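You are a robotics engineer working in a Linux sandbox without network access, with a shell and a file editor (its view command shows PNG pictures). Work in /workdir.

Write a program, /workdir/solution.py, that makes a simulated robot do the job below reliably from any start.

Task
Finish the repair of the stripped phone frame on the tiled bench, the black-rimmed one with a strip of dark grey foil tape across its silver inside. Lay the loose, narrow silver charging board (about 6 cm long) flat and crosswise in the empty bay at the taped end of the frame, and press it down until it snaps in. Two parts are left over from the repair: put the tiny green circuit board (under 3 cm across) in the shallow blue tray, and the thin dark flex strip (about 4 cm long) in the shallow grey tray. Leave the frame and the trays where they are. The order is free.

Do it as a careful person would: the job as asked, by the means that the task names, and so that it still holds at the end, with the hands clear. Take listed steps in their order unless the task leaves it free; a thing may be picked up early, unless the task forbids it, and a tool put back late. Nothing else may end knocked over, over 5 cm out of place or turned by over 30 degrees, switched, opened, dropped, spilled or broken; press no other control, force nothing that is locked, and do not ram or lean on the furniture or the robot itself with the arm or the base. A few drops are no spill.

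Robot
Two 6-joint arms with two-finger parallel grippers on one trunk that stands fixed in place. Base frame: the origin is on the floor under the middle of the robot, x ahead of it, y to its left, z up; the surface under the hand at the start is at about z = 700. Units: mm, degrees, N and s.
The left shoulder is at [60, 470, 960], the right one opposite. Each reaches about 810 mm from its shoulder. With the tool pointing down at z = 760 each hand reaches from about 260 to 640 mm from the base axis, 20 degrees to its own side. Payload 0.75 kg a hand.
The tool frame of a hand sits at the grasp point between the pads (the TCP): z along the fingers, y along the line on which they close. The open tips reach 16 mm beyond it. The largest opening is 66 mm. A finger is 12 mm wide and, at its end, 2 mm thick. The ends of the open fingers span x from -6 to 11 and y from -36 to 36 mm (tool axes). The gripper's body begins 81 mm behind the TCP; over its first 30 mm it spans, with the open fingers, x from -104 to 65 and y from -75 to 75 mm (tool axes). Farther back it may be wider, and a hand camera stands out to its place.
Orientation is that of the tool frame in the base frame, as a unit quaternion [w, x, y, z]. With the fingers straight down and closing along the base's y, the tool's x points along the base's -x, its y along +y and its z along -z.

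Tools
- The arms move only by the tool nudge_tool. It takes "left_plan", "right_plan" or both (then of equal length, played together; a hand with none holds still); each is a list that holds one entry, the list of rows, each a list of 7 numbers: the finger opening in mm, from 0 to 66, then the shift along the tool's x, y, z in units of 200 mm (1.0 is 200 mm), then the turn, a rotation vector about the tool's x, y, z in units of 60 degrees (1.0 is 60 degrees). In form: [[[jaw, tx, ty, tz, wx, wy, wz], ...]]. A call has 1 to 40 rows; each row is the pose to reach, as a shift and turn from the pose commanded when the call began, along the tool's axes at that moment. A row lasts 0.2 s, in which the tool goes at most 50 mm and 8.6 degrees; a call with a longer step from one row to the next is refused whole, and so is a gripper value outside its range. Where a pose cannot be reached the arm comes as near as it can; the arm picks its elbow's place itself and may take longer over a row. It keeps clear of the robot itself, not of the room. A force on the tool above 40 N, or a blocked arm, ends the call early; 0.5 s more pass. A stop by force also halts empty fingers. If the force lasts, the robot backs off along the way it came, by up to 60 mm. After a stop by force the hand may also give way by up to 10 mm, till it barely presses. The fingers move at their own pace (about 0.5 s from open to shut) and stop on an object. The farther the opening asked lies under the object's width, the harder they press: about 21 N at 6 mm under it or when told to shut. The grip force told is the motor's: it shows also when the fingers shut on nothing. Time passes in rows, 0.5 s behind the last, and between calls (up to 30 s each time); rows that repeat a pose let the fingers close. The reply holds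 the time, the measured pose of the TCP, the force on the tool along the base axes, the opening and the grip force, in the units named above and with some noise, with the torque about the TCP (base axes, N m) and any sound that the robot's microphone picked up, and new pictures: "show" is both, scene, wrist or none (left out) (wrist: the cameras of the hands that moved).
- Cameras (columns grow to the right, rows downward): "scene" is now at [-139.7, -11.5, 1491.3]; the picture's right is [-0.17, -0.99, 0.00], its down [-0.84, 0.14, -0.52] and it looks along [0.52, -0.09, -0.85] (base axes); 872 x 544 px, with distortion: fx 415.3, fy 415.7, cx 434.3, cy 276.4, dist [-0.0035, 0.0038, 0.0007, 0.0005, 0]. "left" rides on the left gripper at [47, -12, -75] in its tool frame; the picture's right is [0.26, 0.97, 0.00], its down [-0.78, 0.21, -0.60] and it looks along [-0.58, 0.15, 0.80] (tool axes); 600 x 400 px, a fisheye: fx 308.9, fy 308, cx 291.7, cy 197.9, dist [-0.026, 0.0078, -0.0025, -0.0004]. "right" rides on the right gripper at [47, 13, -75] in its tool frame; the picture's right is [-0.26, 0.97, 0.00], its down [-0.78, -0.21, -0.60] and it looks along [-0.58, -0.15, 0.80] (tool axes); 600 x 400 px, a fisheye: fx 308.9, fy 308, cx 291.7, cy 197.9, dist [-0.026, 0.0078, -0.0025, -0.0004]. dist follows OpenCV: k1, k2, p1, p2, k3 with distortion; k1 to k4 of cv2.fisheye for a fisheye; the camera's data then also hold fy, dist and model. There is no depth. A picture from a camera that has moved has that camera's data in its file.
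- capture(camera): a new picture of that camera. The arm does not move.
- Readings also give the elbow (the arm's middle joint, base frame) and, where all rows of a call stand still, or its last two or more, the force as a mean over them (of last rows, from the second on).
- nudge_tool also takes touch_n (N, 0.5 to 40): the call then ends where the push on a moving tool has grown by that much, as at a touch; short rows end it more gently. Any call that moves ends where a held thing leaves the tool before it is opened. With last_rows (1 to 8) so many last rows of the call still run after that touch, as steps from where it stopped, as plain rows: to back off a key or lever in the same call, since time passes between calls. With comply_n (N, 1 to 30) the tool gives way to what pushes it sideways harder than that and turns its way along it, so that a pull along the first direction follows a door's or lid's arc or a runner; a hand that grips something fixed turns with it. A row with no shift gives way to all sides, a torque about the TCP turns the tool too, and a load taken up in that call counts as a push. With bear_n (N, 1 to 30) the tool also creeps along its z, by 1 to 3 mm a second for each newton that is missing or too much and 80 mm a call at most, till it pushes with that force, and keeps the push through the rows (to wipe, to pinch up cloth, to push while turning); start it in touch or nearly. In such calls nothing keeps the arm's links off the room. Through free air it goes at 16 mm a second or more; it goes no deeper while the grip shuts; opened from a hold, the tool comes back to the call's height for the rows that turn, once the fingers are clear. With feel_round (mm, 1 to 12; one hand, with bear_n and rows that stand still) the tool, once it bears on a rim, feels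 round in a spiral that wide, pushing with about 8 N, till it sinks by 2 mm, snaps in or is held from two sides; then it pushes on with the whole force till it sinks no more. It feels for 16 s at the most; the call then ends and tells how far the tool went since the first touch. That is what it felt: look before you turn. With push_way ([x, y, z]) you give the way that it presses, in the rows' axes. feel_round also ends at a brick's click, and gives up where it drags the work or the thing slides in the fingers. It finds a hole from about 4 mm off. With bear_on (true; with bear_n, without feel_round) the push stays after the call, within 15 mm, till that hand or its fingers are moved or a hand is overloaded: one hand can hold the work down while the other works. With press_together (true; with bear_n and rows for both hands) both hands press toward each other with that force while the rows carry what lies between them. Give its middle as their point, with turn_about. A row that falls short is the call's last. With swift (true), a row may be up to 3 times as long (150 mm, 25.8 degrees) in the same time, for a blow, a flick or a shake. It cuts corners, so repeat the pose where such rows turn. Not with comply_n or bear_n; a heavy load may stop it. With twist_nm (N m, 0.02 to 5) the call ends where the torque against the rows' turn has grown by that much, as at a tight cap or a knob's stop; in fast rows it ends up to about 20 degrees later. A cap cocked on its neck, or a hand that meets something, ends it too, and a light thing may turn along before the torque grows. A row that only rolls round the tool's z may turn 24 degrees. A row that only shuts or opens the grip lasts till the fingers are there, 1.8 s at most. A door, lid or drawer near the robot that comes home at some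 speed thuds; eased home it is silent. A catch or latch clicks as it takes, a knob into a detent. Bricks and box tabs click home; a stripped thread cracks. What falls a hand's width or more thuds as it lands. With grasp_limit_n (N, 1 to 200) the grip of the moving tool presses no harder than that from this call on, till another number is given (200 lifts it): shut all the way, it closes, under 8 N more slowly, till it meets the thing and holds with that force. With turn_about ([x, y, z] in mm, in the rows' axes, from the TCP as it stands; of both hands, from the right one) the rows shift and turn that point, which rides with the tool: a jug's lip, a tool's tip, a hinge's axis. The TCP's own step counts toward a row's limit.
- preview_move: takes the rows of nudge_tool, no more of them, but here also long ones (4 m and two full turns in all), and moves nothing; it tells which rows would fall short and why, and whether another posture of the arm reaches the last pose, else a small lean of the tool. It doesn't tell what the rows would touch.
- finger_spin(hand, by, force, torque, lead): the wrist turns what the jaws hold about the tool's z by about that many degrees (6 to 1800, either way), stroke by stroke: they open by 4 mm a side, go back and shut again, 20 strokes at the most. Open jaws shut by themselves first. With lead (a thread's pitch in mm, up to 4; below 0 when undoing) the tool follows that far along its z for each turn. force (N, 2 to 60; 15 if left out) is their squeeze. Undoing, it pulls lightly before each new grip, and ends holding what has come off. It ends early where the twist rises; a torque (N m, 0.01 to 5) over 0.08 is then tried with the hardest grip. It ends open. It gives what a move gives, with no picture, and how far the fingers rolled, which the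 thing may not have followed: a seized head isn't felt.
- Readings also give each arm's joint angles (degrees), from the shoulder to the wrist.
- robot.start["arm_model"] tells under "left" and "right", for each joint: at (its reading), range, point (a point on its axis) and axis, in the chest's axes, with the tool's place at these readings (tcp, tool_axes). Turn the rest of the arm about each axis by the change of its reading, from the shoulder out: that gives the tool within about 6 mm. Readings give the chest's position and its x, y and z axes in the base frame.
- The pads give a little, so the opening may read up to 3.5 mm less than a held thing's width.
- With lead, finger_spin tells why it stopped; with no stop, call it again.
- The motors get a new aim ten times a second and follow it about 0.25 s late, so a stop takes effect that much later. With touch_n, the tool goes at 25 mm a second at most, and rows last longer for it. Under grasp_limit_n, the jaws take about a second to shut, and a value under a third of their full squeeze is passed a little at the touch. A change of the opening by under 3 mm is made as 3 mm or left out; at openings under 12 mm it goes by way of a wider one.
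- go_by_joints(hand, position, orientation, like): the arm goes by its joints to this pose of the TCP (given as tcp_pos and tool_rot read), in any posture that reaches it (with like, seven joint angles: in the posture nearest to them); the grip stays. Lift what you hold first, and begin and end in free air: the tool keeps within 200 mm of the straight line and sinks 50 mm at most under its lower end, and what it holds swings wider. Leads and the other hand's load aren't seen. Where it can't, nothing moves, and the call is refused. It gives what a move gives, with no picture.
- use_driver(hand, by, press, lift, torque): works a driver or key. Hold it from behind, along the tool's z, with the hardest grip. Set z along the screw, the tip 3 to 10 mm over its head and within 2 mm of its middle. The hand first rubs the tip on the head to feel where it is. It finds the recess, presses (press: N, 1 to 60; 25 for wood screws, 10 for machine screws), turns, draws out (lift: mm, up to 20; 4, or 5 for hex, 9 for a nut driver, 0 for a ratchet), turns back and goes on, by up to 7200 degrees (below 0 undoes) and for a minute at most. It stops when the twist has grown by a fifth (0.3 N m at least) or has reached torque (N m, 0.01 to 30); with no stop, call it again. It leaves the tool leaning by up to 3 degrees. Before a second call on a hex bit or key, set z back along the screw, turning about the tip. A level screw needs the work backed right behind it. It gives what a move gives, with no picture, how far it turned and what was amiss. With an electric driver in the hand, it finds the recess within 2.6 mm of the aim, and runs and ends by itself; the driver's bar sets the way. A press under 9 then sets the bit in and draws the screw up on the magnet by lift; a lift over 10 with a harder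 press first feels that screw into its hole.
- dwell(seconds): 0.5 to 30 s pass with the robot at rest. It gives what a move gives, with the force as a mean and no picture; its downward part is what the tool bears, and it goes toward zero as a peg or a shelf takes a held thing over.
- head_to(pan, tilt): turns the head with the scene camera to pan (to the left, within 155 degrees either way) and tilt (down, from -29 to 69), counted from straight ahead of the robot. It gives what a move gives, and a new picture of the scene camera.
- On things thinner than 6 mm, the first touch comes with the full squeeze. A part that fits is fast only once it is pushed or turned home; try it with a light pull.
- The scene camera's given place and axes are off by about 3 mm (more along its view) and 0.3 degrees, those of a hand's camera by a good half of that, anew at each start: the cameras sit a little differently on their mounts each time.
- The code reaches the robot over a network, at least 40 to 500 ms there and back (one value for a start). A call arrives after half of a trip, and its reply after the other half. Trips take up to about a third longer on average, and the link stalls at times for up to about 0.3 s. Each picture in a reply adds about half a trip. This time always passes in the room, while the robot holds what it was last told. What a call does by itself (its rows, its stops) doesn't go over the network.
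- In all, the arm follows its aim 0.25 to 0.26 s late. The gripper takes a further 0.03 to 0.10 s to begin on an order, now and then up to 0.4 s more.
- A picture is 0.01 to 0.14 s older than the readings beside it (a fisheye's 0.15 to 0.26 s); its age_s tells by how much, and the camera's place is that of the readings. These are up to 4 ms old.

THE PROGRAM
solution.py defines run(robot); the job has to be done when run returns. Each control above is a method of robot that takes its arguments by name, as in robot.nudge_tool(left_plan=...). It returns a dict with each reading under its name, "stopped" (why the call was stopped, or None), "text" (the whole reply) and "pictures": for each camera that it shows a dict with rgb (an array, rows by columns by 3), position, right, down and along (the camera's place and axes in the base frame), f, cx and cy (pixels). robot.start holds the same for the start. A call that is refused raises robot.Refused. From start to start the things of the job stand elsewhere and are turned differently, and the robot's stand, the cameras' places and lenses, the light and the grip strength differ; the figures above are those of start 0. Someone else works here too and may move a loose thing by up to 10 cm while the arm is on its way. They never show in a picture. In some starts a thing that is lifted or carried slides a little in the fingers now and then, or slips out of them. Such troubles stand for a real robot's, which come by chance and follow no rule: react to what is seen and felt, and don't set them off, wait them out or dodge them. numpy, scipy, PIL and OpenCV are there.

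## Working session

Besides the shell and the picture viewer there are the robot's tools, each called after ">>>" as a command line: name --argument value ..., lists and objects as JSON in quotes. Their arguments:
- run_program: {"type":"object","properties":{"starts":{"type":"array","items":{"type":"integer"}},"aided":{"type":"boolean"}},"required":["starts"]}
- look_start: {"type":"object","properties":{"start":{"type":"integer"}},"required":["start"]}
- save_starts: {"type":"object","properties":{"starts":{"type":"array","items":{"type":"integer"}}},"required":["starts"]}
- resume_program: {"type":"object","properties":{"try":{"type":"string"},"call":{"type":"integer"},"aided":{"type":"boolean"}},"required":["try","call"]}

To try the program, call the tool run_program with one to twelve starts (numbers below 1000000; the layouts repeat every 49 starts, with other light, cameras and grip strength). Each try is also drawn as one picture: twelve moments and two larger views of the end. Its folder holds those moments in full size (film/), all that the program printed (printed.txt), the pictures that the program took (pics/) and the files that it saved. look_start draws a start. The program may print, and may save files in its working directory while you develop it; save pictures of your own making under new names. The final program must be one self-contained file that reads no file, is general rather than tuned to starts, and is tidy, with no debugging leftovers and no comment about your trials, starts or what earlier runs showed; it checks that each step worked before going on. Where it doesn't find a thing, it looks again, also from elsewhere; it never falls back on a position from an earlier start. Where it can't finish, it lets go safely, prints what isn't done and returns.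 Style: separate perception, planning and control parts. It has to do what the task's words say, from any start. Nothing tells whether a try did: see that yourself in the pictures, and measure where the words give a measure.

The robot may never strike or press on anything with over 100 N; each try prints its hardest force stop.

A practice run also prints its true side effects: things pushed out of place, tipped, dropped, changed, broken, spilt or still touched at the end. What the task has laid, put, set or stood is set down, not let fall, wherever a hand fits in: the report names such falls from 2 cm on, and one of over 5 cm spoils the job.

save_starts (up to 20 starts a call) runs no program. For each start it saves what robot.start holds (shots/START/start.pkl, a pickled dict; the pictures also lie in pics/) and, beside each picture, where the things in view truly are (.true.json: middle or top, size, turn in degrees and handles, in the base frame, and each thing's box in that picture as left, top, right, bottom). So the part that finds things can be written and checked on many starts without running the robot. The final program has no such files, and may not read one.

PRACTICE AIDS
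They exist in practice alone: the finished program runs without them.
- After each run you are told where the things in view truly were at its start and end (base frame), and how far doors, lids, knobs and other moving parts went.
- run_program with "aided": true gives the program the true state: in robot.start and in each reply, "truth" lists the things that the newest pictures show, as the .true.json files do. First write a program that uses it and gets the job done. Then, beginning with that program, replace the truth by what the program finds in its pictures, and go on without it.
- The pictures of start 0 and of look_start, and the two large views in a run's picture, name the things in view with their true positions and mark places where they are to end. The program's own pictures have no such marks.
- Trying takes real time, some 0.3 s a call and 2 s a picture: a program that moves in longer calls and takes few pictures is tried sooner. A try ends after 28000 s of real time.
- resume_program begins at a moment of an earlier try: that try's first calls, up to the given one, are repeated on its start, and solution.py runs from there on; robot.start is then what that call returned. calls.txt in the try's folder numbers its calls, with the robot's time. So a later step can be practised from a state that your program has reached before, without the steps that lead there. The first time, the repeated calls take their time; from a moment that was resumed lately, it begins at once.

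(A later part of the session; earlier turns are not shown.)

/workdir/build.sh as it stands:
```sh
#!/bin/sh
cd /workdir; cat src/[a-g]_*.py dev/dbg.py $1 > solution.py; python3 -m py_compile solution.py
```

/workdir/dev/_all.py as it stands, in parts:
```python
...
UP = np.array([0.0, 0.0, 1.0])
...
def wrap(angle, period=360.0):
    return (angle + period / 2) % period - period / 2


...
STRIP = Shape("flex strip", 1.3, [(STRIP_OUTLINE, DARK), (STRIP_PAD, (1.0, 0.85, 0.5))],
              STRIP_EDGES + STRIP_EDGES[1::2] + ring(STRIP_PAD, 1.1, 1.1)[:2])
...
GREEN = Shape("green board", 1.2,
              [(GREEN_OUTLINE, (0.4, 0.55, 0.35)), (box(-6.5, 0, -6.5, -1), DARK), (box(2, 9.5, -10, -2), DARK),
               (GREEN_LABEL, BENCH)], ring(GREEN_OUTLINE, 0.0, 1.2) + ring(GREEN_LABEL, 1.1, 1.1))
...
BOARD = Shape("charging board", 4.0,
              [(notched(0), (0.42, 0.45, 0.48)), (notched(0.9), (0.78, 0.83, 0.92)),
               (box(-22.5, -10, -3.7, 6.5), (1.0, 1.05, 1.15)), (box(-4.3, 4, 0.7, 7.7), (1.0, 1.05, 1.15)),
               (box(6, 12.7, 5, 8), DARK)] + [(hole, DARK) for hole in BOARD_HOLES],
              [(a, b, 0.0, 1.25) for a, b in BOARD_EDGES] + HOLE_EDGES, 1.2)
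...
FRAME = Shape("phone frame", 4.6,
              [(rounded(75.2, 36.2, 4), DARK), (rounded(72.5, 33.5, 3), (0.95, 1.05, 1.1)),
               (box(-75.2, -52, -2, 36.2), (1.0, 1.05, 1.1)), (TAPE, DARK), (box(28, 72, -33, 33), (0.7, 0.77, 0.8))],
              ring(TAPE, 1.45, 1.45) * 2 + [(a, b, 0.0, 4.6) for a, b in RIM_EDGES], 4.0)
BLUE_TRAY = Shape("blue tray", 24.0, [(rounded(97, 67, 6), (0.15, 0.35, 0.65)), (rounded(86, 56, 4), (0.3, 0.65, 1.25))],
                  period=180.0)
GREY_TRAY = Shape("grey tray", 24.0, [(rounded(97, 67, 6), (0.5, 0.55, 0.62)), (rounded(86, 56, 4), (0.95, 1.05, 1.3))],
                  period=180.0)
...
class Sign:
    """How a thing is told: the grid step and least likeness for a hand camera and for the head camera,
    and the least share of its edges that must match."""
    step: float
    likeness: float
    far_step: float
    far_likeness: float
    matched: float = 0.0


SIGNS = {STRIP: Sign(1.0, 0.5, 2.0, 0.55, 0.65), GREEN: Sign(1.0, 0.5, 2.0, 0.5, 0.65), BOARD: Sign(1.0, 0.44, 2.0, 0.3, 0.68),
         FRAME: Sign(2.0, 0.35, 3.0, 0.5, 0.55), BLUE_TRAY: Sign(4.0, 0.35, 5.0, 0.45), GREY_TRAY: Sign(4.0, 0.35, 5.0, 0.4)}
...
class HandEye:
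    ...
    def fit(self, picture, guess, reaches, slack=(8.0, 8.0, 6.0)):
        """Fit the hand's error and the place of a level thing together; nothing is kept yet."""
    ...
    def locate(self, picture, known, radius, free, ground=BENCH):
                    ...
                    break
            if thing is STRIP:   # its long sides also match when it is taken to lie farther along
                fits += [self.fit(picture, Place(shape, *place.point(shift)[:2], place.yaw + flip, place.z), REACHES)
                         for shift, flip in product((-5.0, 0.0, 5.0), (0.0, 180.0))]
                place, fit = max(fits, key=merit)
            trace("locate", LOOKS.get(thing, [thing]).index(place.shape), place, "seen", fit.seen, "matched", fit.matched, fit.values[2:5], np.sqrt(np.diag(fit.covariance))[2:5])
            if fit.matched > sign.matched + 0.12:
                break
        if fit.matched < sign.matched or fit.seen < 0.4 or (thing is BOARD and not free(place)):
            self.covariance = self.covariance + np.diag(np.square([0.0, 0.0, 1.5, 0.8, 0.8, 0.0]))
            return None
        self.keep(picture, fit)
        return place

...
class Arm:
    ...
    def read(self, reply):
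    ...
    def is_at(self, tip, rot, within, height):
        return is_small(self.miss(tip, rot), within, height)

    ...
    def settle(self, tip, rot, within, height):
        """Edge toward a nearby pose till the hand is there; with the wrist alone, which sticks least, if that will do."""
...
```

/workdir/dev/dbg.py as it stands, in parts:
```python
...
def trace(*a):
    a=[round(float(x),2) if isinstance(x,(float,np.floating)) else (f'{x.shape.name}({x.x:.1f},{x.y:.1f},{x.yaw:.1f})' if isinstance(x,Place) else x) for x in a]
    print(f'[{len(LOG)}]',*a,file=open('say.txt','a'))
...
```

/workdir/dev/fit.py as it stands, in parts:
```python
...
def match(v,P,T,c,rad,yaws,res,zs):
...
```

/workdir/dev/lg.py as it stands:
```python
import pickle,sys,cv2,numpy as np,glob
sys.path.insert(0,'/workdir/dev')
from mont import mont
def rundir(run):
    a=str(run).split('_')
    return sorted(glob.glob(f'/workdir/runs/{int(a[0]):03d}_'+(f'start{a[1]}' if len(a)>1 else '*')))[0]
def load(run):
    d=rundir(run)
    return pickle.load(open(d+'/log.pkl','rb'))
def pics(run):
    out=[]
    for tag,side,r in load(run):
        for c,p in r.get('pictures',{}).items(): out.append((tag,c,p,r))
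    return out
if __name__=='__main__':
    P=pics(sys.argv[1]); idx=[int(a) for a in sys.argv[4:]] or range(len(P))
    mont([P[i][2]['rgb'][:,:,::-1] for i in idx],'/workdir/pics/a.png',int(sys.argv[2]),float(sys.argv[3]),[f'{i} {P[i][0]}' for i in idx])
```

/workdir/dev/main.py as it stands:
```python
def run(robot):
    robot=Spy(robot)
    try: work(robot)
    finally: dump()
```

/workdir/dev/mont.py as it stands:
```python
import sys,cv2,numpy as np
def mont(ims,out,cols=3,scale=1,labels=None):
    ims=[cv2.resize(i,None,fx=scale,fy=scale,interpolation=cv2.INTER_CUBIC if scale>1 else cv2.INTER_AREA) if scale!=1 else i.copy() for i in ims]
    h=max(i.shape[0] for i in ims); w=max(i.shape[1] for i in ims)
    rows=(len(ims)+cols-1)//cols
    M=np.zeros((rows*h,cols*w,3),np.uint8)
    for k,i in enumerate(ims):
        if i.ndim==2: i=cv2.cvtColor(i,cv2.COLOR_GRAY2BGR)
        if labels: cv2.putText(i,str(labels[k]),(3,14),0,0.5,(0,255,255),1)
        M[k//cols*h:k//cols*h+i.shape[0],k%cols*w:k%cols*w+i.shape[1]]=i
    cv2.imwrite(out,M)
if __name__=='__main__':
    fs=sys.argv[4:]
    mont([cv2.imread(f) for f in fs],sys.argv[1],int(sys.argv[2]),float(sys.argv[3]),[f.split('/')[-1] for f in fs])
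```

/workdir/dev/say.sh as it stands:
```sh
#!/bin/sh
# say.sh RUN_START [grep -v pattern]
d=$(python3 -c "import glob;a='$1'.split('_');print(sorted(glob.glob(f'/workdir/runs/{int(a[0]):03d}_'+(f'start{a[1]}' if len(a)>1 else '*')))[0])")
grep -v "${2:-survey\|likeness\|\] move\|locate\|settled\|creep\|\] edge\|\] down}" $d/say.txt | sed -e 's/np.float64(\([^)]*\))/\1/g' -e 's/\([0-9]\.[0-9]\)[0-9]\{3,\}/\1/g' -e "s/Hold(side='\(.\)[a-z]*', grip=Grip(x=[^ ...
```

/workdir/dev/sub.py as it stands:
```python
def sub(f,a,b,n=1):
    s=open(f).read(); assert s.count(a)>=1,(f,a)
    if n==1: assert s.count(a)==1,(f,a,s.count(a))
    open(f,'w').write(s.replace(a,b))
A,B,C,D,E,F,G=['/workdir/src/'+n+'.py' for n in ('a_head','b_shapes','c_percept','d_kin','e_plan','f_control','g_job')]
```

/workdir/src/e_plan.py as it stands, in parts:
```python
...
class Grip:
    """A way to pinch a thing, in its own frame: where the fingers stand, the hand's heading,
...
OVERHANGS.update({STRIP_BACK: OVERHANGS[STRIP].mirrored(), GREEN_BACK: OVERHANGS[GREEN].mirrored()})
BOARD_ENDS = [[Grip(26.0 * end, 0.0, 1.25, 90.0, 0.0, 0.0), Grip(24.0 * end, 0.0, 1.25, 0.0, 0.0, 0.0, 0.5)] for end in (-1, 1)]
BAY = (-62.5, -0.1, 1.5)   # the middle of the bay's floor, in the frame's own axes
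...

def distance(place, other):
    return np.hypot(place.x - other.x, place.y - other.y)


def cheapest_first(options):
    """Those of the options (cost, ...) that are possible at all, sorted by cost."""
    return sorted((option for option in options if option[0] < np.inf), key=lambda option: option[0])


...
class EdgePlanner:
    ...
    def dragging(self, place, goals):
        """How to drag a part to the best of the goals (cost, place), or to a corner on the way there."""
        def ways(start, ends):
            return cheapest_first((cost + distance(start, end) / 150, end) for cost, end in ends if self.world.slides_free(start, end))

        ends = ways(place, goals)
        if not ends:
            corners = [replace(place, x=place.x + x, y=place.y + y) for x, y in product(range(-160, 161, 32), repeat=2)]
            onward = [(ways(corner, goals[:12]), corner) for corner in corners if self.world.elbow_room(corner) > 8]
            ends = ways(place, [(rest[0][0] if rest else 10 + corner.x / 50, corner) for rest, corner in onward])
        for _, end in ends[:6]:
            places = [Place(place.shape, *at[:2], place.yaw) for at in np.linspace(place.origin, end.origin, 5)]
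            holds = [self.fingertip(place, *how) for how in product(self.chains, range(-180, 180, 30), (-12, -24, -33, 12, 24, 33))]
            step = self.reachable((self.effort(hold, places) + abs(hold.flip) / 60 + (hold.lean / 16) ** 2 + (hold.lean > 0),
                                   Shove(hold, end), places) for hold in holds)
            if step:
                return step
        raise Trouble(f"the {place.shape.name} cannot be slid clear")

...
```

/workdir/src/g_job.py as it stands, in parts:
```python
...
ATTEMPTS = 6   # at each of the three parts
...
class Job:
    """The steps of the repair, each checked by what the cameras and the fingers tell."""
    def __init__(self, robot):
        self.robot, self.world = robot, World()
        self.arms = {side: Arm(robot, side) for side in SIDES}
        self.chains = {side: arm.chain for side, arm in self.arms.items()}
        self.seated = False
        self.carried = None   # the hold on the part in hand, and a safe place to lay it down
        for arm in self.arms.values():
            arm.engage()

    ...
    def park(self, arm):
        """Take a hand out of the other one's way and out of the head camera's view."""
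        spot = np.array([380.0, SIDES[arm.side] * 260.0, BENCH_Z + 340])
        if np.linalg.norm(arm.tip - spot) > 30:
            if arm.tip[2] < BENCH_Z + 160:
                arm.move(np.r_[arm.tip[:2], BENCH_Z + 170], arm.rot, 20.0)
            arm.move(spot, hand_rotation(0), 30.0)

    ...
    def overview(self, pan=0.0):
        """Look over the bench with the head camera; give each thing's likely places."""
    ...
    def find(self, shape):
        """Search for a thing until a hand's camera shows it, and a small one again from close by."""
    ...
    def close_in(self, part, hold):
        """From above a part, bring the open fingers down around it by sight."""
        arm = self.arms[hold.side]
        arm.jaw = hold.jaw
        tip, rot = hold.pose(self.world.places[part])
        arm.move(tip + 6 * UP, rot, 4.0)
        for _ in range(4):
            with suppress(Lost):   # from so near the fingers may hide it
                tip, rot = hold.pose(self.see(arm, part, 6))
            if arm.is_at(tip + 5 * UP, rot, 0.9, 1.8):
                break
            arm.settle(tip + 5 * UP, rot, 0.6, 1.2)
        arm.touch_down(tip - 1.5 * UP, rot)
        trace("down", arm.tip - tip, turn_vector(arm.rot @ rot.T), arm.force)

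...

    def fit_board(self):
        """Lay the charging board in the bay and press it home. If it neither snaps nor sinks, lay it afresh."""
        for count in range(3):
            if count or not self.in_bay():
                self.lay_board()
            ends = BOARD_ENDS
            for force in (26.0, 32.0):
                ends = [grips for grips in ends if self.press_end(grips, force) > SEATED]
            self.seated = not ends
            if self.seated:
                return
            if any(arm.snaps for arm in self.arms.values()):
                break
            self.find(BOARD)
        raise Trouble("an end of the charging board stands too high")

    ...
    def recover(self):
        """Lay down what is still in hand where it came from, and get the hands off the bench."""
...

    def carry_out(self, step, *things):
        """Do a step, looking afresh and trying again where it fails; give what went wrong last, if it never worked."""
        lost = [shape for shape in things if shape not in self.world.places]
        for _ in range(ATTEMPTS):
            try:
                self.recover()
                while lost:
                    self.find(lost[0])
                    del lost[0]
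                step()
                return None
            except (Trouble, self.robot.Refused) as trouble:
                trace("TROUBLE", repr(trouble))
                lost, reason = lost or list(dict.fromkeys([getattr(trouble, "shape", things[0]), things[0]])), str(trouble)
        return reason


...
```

```bash
cd /workdir; for s in 10 5; do echo == $s; dev/say.sh 37_$s 'survey\|likeness\|\] move\|locate\|settled\|creep\|\] edge\|track\|\] lower\|\] saw\|\] press ' | cut -c1-150; done; for s in 8 11 13 7; do echo == $s; dev/say.sh 37_$s | grep -a "TROUBLE\|STOPP\|SOUND\|pressed\|PLAN" | cut -c1-130; done
```

```text
== 10
[6] inspect [-118.73 -93.38 -1.5 ] 84.07
[8] PLAN 21.26 False l g90.0 w8.2, flip=0.0, lean=35) charging board(479.2,21.6,275.9)
[14] TROUBLE Lost('the charging board is not where it was')
[20] found charging board(370.5,132.1,-0.2) ['err(0.5,2.1,-0)', 'err(0.5,2.1,-0)']
[20] inspect [-121.16 -96.64 -1.5 ] 83.87
[20] PLAN 21.17 False l g0.0 w7.0, flip=180.0, lean=-20) charging board(479.2,21.6,275.9)
[33] down [ 0.21 -0.26 -0.07] [-0.19 0.02 -0. ] [-0.48 -0.46 3.11]
[34] pinch 702.61
[36] pinch 702.42
[38] grip 5.8 33.1 T(370.0,130.0,702.0,y-1,t0)
[39] grip 5.8 32.8 T(371.0,130.0,713.0,y-1,t0)
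[45] grip 5.8 32.5 T(478.0,21.0,726.0,y-84,t3)
[45] over bay [ 3.59 3.07 23.09] -1.25 T -2.6 3.0 z[723.0, 730.0] yaw-1.0 tilt3 []
[47] grip 5.8 32.9 T(476.0,23.0,716.0,y-83,t1)
[47] over bay [ 1.1 0.86 12.93] 0.06 T -0.9 0.7 z[714.0, 719.0] yaw0.0 tilt1 []
[61] grip 5.8 32.9 T(475.0,23.0,709.0,y-83,t1)
[61] over bay [0.6 0.13 5.92] -0.55 T 0.1 0.6 z[707.0, 712.0] yaw0.0 tilt1 []
[72] SOUND ['heard: snap']
[73] pressed [ 0.16 -0.16 -0.06 -0.09 -0.67 -0.21] [ 9.7 -9.7 1.1] T -0.0 -0.4 z[702.0, 706.0] yaw1.0 tilt0 []
[77] inspect [0.19 0.07 0.66] 0.57
[84] on end l g0.0 w0.0, flip=180.0, lean=-20) -49.0 0.0 0.1 1.55 [ 3.17 -1.93 4.53] T 0.1 0.6 z[702.0, 706.0] yaw0.0 tilt0 [('near', -0.0), ('far ', 
[88] pressed end 1.19 [-1.98 1.62] [ 6.9 -5. 2.8] T -0.0 -0.4 z[702.0, 706.0] yaw0.0 tilt0 [('near', -0.0), ('far ', 0.1)]
[101] on end l g0.0 w0.0, flip=180.0, lean=-25) 0.0 26.0 -0.38 0.23 [ 2.01 -1.69 2.9 ] T 0.1 0.6 z[702.0, 706.0] yaw0.0 tilt0 [('far ', -0.0), ('near'
[105] pressed end -0.24 [-1.11 1.28] [ 0.9 -1.1 0.9] T 0.1 0.6 z[701.0, 706.0] yaw0.0 tilt0 [('far ', -0.0), ('near', 0.2)]
[117] on end l g0.0 w0.0, flip=180.0, lean=-20) -49.0 0.0 -0.41 0.78 [11.31 -8.55 2.3 ] T -0.9 -0.4 z[702.0, 706.0] yaw1.0 tilt0 [('near', -0.0), ('fa
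[122] pressed end 0.6 [-2.8 1.56] [ 9.2 -6.4 1.6] T 0.1 -0.5 z[701.0, 706.0] yaw0.0 tilt0 [('near', -0.0), ('far ', 0.2)]
== 5
[6] inspect [22.54 92.71 -1.5 ] -62.31
[6] PLAN 8.87 False l g90.0 w8.2, flip=0.0, lean=-25) charging board(445.6,-31.0,422.3)
[41] down [ 0.32 -0.41 0.17] [-0.07 -0.27 0.06] [ 1.18 -1.63 1.29]
[42] pinch 703.44
[44] pinch 703.36
[46] grip 7.7 17.0 T(370.0,30.0,702.0,y0,t0)
[47] grip 7.7 16.0 T(371.0,30.0,714.0,y0,t0)
[52] grip 7.7 16.7 T(448.0,-29.0,728.0,y65,t1)
[52] over bay [ 5.95 -4.23 24.95] 3.72 T 4.5 5.6 z[726.0, 730.0] yaw4.0 tilt1 []
[54] grip 7.7 16.7 T(442.0,-32.0,717.0,y61,t1)
[54] over bay [ 0.1 -0.6 13.57] -0.08 T 0.7 0.1 z[715.0, 719.0] yaw0.0 tilt1 []
[68] grip 7.7 16.3 T(441.0,-32.0,709.0,y61,t1)
[68] over bay [0.31 0.11 6. ] -0.51 T -0.1 -0.4 z[707.0, 711.0] yaw0.0 tilt1 []
[77] SOUND ['heard: snap']
[78] pressed [ 0.62 -0.18 0.01 1.32 -1.5 1.14] [-5.5 8.7 2. ] T 0.7 0.1 z[701.0, 706.0] yaw0.0 tilt2 []
[82] inspect [0.32 0.19 0.42] -0.67
[97] on end l g90.0 w0.0, flip=0.0, lean=-30) -26.0 26.0 -0.35 0.24 [-0.69 0.58 1.65] T -0.1 -0.4 z[702.0, 706.0] yaw0.0 tilt0 [('near', -0.0)]
[101] pressed end -0.25 [-0.15 1.1 ] [ 1.7 -1.6 0.9] T -0.1 -0.4 z[701.0, 706.0] yaw0.0 tilt0 [('near', -0.0)]
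[119] on end l g90.0 w0.0, flip=0.0, lean=-25) 0.0 26.0 -0.22 -0.06 [ 0.54 -1.6 2.14] T -0.1 -0.4 z[702.0, 706.0] yaw0.0 tilt0 [('far ', -0.0)]
[123] pressed end -0.51 [-0.38 0.47] [ 2.4 -4.8 1.2] T -0.1 -0.4 z[701.0, 706.0] yaw0.0 tilt1 [('far ', -0.0)]
== 8
[8] PLAN 17.87 False l g0.0 w7.0, flip=180.0, lean=-25) charging board(493.0,23.3,291.8)
[65] SOUND ['heard: snap']
[66] pressed [ 0.3 -0.49 0.35 1.41 0. -0.27] [ 15.4 -13.8 -0.3] T 0.7 0.2 z[702.0, 706.0] yaw1.0 tilt0 []
[88] pressed end 0.7 [-0.43 -0.71] [ 7.5 -7.2 -2.6] T -0.3 0.6 z[702.0, 706.0] yaw0.0 tilt0 [('near', -0.0), ('far ', 0.1)]
[108] pressed end -0.12 [ 0.67 -0.77] [ 2.5 -3.1 0.3] T -0.3 0.6 z[701.0, 706.0] yaw1.0 tilt0 [('far ', -0.0), ('near', 0.2)]
== 11
[8] PLAN 12.87 True l g90.0 w8.2, flip=0.0, lean=15) charging board(364.5,-40.0,180.0)
[37] PLAN 6.94 False r g90.0 w8.2, flip=0.0, lean=-20) charging board(450.6,-24.5,145.4)
[88] pressed [ 0.2 1.14 -0.75 -0.26 -0.19 -0.09] [3.9 3.5 0.8] T 0.6 -0.6 z[702.0, 711.0] yaw2.0 tilt13 []
[107] pressed end -0.04 [ 0.04 -0.13] [3.4 3.1 2.3] T 0.1 0.2 z[701.0, 708.0] yaw2.0 tilt2 [('near', -0.0)]
[124] SOUND ['heard: snap']
[128] pressed end -0.56 [-0.87 -1.24] [10. 10. 0.5] T 0.1 0.2 z[701.0, 706.0] yaw0.0 tilt1 []
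== 13
[8] PLAN 5.81 True l g90.0 w8.2, flip=0.0, lean=5) charging board(312.2,0.0,180.0)
[38] PLAN 3.46 False r g90.0 w8.2, flip=0.0, lean=-10) charging board(389.0,-70.9,153.3)
[78] SOUND ['heard: snap']
[79] pressed [ 1.45 1.18 -0.68 0.76 -0.23 -0.11] [1.7 1.8 1.5] T -0.1 -0.5 z[702.0, 706.0] yaw1.0 tilt0 [('near', 0.0)]
[95] pressed end -0.38 [-1. -0.66] [-2.8 -4.3 1.1] T -0.1 -0.5 z[701.0, 706.0] yaw1.0 tilt0 [('near', -0.0)]
[109] pressed end -0.32 [ 0.5 -0.95] [1.5 2.9 2.9] T -0.1 -0.5 z[701.0, 706.0] yaw1.0 tilt1 [('far ', -0.0), ('near', 0.3)]
== 7
[6] PLAN 2.69 False l g90.0 w8.2, flip=0.0, lean=-5) charging board(351.7,-0.3,418.4)
[63] pressed [ 0.77 -1.05 -0.29 -0.57 -0.69 -0.05] [-2.7 5.2 1.8] T -0.5 -0.4 z[702.0, 708.0] yaw-1.0 tilt4 []
[76] SOUND ['heard: snap']
[80] pressed end 0.05 [-0.36 0.46] [-1.2 1.2 1.3] T 0.4 1.3 z[701.0, 706.0] yaw-1.0 tilt0 []
[93] pressed end -0.23 [-0.92 1.05] [ 0.2 -2.1 4. ] T 0.4 1.3 z[701.0, 706.0] yaw-2.0 tilt1 [('far ', -0.0), ('near', 0.4)]
```

```bash
cd /workdir; dev/say.sh 37_5 'survey\|likeness' | sed -n 2,24p | cut -c1-150; dev/say.sh 37_10 'survey' | sed -n 2,16p | cut -c1-170; cd dev; python3 -c "
from S import *
ims=[];tags=[]
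for run,idx in (('37_10',range(7,15)),('37_10',(44,60)),('37_5',(51,67))):
  L=load(run)
  for i in idx:
    for c,p in L[i][2].get('pictures',{}).items(): ims.append(p['rgb'][:,:,::-1]); tags.append(run+' '+str(i))
mont(ims,'/workdir/pics/a.png',3,0.85,tags)
"
```

```text
[5] move right [ 380. -260. 1040.] miss [ 0.1 -1.28 0.48]
[6] inspect [22.54 92.71 -1.5 ] -62.31
[6] PLAN 8.87 False l g90.0 w8.2, flip=0.0, lean=-25) charging board(445.6,-31.0,422.3)
[7] move left [374. 34.45 770. ] miss [-0.74 -0.8 2.23]
[8] move left [374. 34.45 743.37] miss [ 0.18 -1.11 1.88]
[9] locate 0 charging board(367.5,26.5,357.0) seen 1.0 matched 0.77 [-1.95 -0.21 1.81] [0.54 1.9 1.08]
[9] saw charging board(367.5,26.5,357.0) err(-2.5,-3.5,-3)
[10] move left [367.6 28.93 719.37] miss [ 1.32 -1.03 2.59]
[11] locate 0 charging board(367.8,26.4,357.0) seen 1.0 matched 0.83 [-1.36 0.17 1. ] [0.25 1.52 0.7 ]
[11] saw charging board(367.8,26.4,357.0) err(-2.2,-3.6,-3)
[12] move left [367.94 28.84 709.37] miss [ 0.03 -1.2 2.23]
[13] locate 0 charging board(367.8,26.2,357.1) seen 0.58 matched 0.7 [-1.07 0.05 0.84] [0.31 1.43 0.6 ]
[13] saw charging board(367.8,26.2,357.1) err(-2.2,-3.8,-3)
[21] settled 7 [-0.04 0.05 -1.66 -0.02 0.15 0.14]
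[22] locate 0 charging board(367.6,26.3,357.1) seen 0.64 matched 0.8 [-0.83 -0.22 0.78] [0.28 1.32 0.51]
[22] saw charging board(367.6,26.3,357.1) err(-2.4,-3.7,-3)
[30] settled 7 [-1.45 -0.58 -1.39 0.17 0.18 -0.38]
[31] locate 0 charging board(367.7,26.3,357.1) seen 0.64 matched 0.78 [-1.04 -0.5 0.78] [0.25 1.23 0.47]
[31] saw charging board(367.7,26.3,357.1) err(-2.3,-3.7,-3)
[39] settled 7 [-0.24 -0.19 -1.63 0.2 0.04 0.13]
[40] locate 0 charging board(367.8,26.2,357.1) seen 0.64 matched 0.78 [-1.19 -0.45 0.75] [0.27 1.17 0.43]
[40] saw charging board(367.8,26.2,357.1) err(-2.2,-3.8,-3)
[41] down [ 0.32 -0.41 0.17] [-0.07 -0.27 0.06] [ 1.18 -1.63 1.29]
[5] move right [ 380. -260. 1040.] miss [1.16 0.37 0.89]
[6] inspect [-118.73 -93.38 -1.5 ] 84.07
[7] move left [285. 180. 790.] miss [-1.62 0.21 -1.39]
[8] edge 0.93 240.35 0.91 243.3 -4.4
[8] PLAN 21.26 False l g90.0 w8.2, flip=0.0, lean=35) charging board(479.2,21.6,275.9)
[9] move left [374. 136.09 770. ] miss [ 0.54 -0.76 -0.1 ]
[10] move left [374. 136.09 744.11] miss [-0.05 -0.76 0.3 ]
[11] likeness charging board [(0.56, 371, 127, 0), (0.41, 373, 127, 182), (0.38, 473, 121, 0), (0.36, 386, 127, 182)]
[11] locate 0 charging board(370.0,129.6,-0.3) seen 1.0 matched 0.82 [1.82 0.21 1.58] [0.26 0.46 0.47]
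[11] saw charging board(370.0,129.6,-0.3) err(-0.0,-0.4,-0)
[12] move left [370.02 135.65 735. ] miss [-0.82 0.42 -0.78]
[13] move left [370.02 135.65 720.11] miss [ 0.41 -0.39 -0.2 ]
[14] likeness charging board [(0.49, 370, 129, 0), (0.39, 370, 129, 182), (0.32, 383, 129, 182), (0.27, 383, 129, 0)]
[14] locate 0 charging board(369.6,129.9,-0.0) seen 1.0 matched 0.68 [1.78 0.38 1.56] [0.15 0.34 0.35]
[14] TROUBLE Lost('the charging board is not where it was')
```

View /workdir/pics/a.png

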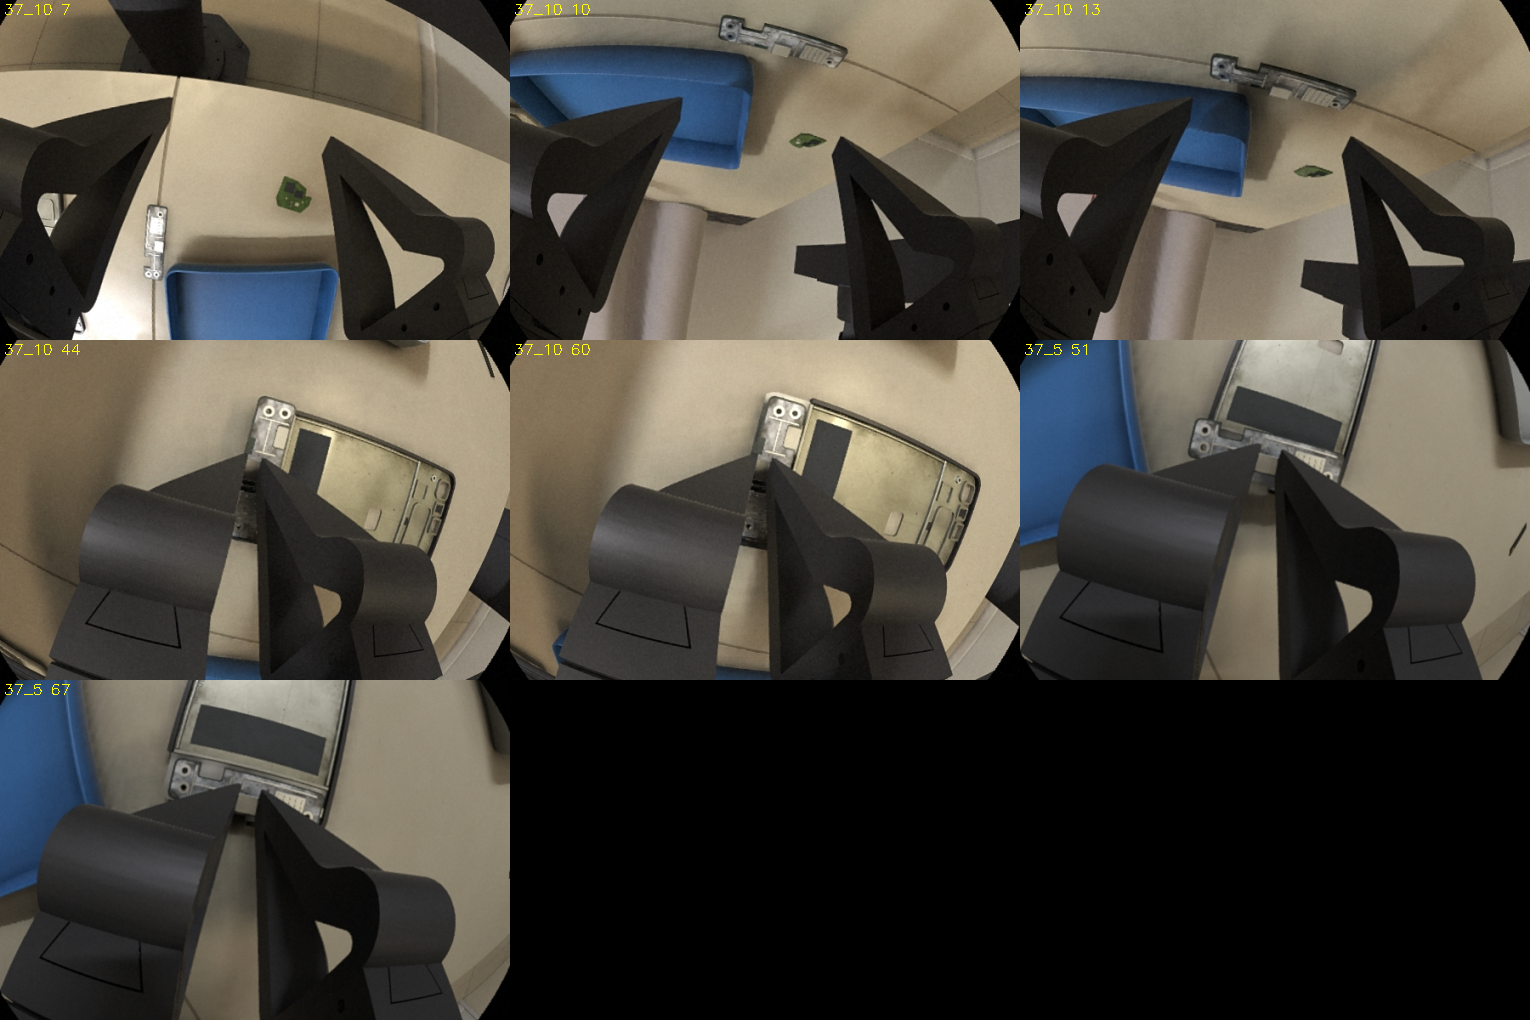

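```bash
cd /workdir/dev; python3 - <<'EOF'
from sub import *
sub(C,'''    and the least share of its edges that must match."""''','''    the least share of its edges that must match, and how much less will do just where it was known to lie."""''')
sub(C,'''    matched: float = 0.0

''','''    matched: float = 0.0
    credit: float = 0.0

''')
sub(C,"BOARD: Sign(1.0, 0.44, 2.0, 0.3, 0.68),","BOARD: Sign(1.0, 0.44, 2.0, 0.3, 0.68, 0.12),")
sub(C,"        if fit.matched < sign.matched or fit.seen < 0.4 or (thing is BOARD and not free(place)):",
"        needed = sign.matched - sign.credit * (distance(place, known) < 3 and abs(wrap(place.yaw - known.yaw)) < 4)\n        if fit.matched < needed or fit.seen < 0.4 or (thing is BOARD and not free(place)):")
sub(E,'''def distance(place, other):
    return np.hypot(place.x - other.x, place.y - other.y)


''','')
s=open(B).read().rstrip('\n')+'''


def distance(place, other):
    return np.hypot(place.x - other.x, place.y - other.y)


'''
open(B,'w').write(s)
sub(E,"Grip(24.0 * end, 0.0, 1.25, 0.0, 0.0, 0.0, 0.5)]","Grip(25.5 * end, 0.0, 1.45 - 0.2 * end, 0.0, 0.0, 0.0, 2.0)]")
sub(G,'''            if arm.is_at(tip + 5 * UP, rot, 0.9, 1.8):
                break
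            arm.settle(tip + 5 * UP, rot, 0.6, 1.2)''','''            if arm.is_at(tip + 5 * UP, rot, 0.9, 2.5):
                break
            arm.settle(tip + 5 * UP, rot, 0.6, 2.0)''')
s=open(G).read()
s=s[:s.index('    def carry_out(')]+'''    def carry_out(self, step, part, home):
        """Do a step, looking afresh and trying again where it fails; give what went wrong last, if it never worked."""
        lost = None
        for _ in range(ATTEMPTS):
            try:
                self.recover()
                if lost is None:
                    self.overview()
                    lost = [shape for shape in (home, part) if shape not in self.world.places]
                while lost:
                    self.find(lost[0])
                    del lost[0]
                step(part, home)
                return None
            except Exception as trouble:
                trace("TROUBLE", repr(trouble) if isinstance(trouble, Trouble) else __import__("traceback").format_exc())
                reason = str(trouble)
                if lost == []:
                    lost = list(dict.fromkeys([getattr(trouble, "shape", part), part]))
        return reason

    def withdraw(self):
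        """Let go of anything in hand, and take both hands away from the bench."""
        for _ in range(ATTEMPTS):
            with suppress(Trouble, self.robot.Refused):
                self.recover()
                for arm in self.arms.values():
                    self.park(arm)
                return
        print("Not done: the hands are not clear of the bench.")


def work(robot):
    job = Job(robot)
    for step, part, home in ((job.fit_board, BOARD, FRAME), (job.sort, STRIP, GREY_TRAY), (job.sort, GREEN, BLUE_TRAY)):
        reason = job.carry_out(step, part, home)
        if reason is not None:
            print(f"Not done: putting the {part.name} in the {home.name} ({reason}).")
    job.withdraw()
'''
open(G,'w').write(s)
sub(G,"        self.seated = False\n","")
sub(G,'''            self.seated = not ends
            if self.seated:
''','''            if not ends:
''')
sub(G,"def fit_board(self):","def fit_board(self, board, frame):")
EOF
cd ..; ./build.sh dev/main.py
```

```text
(no output)
```

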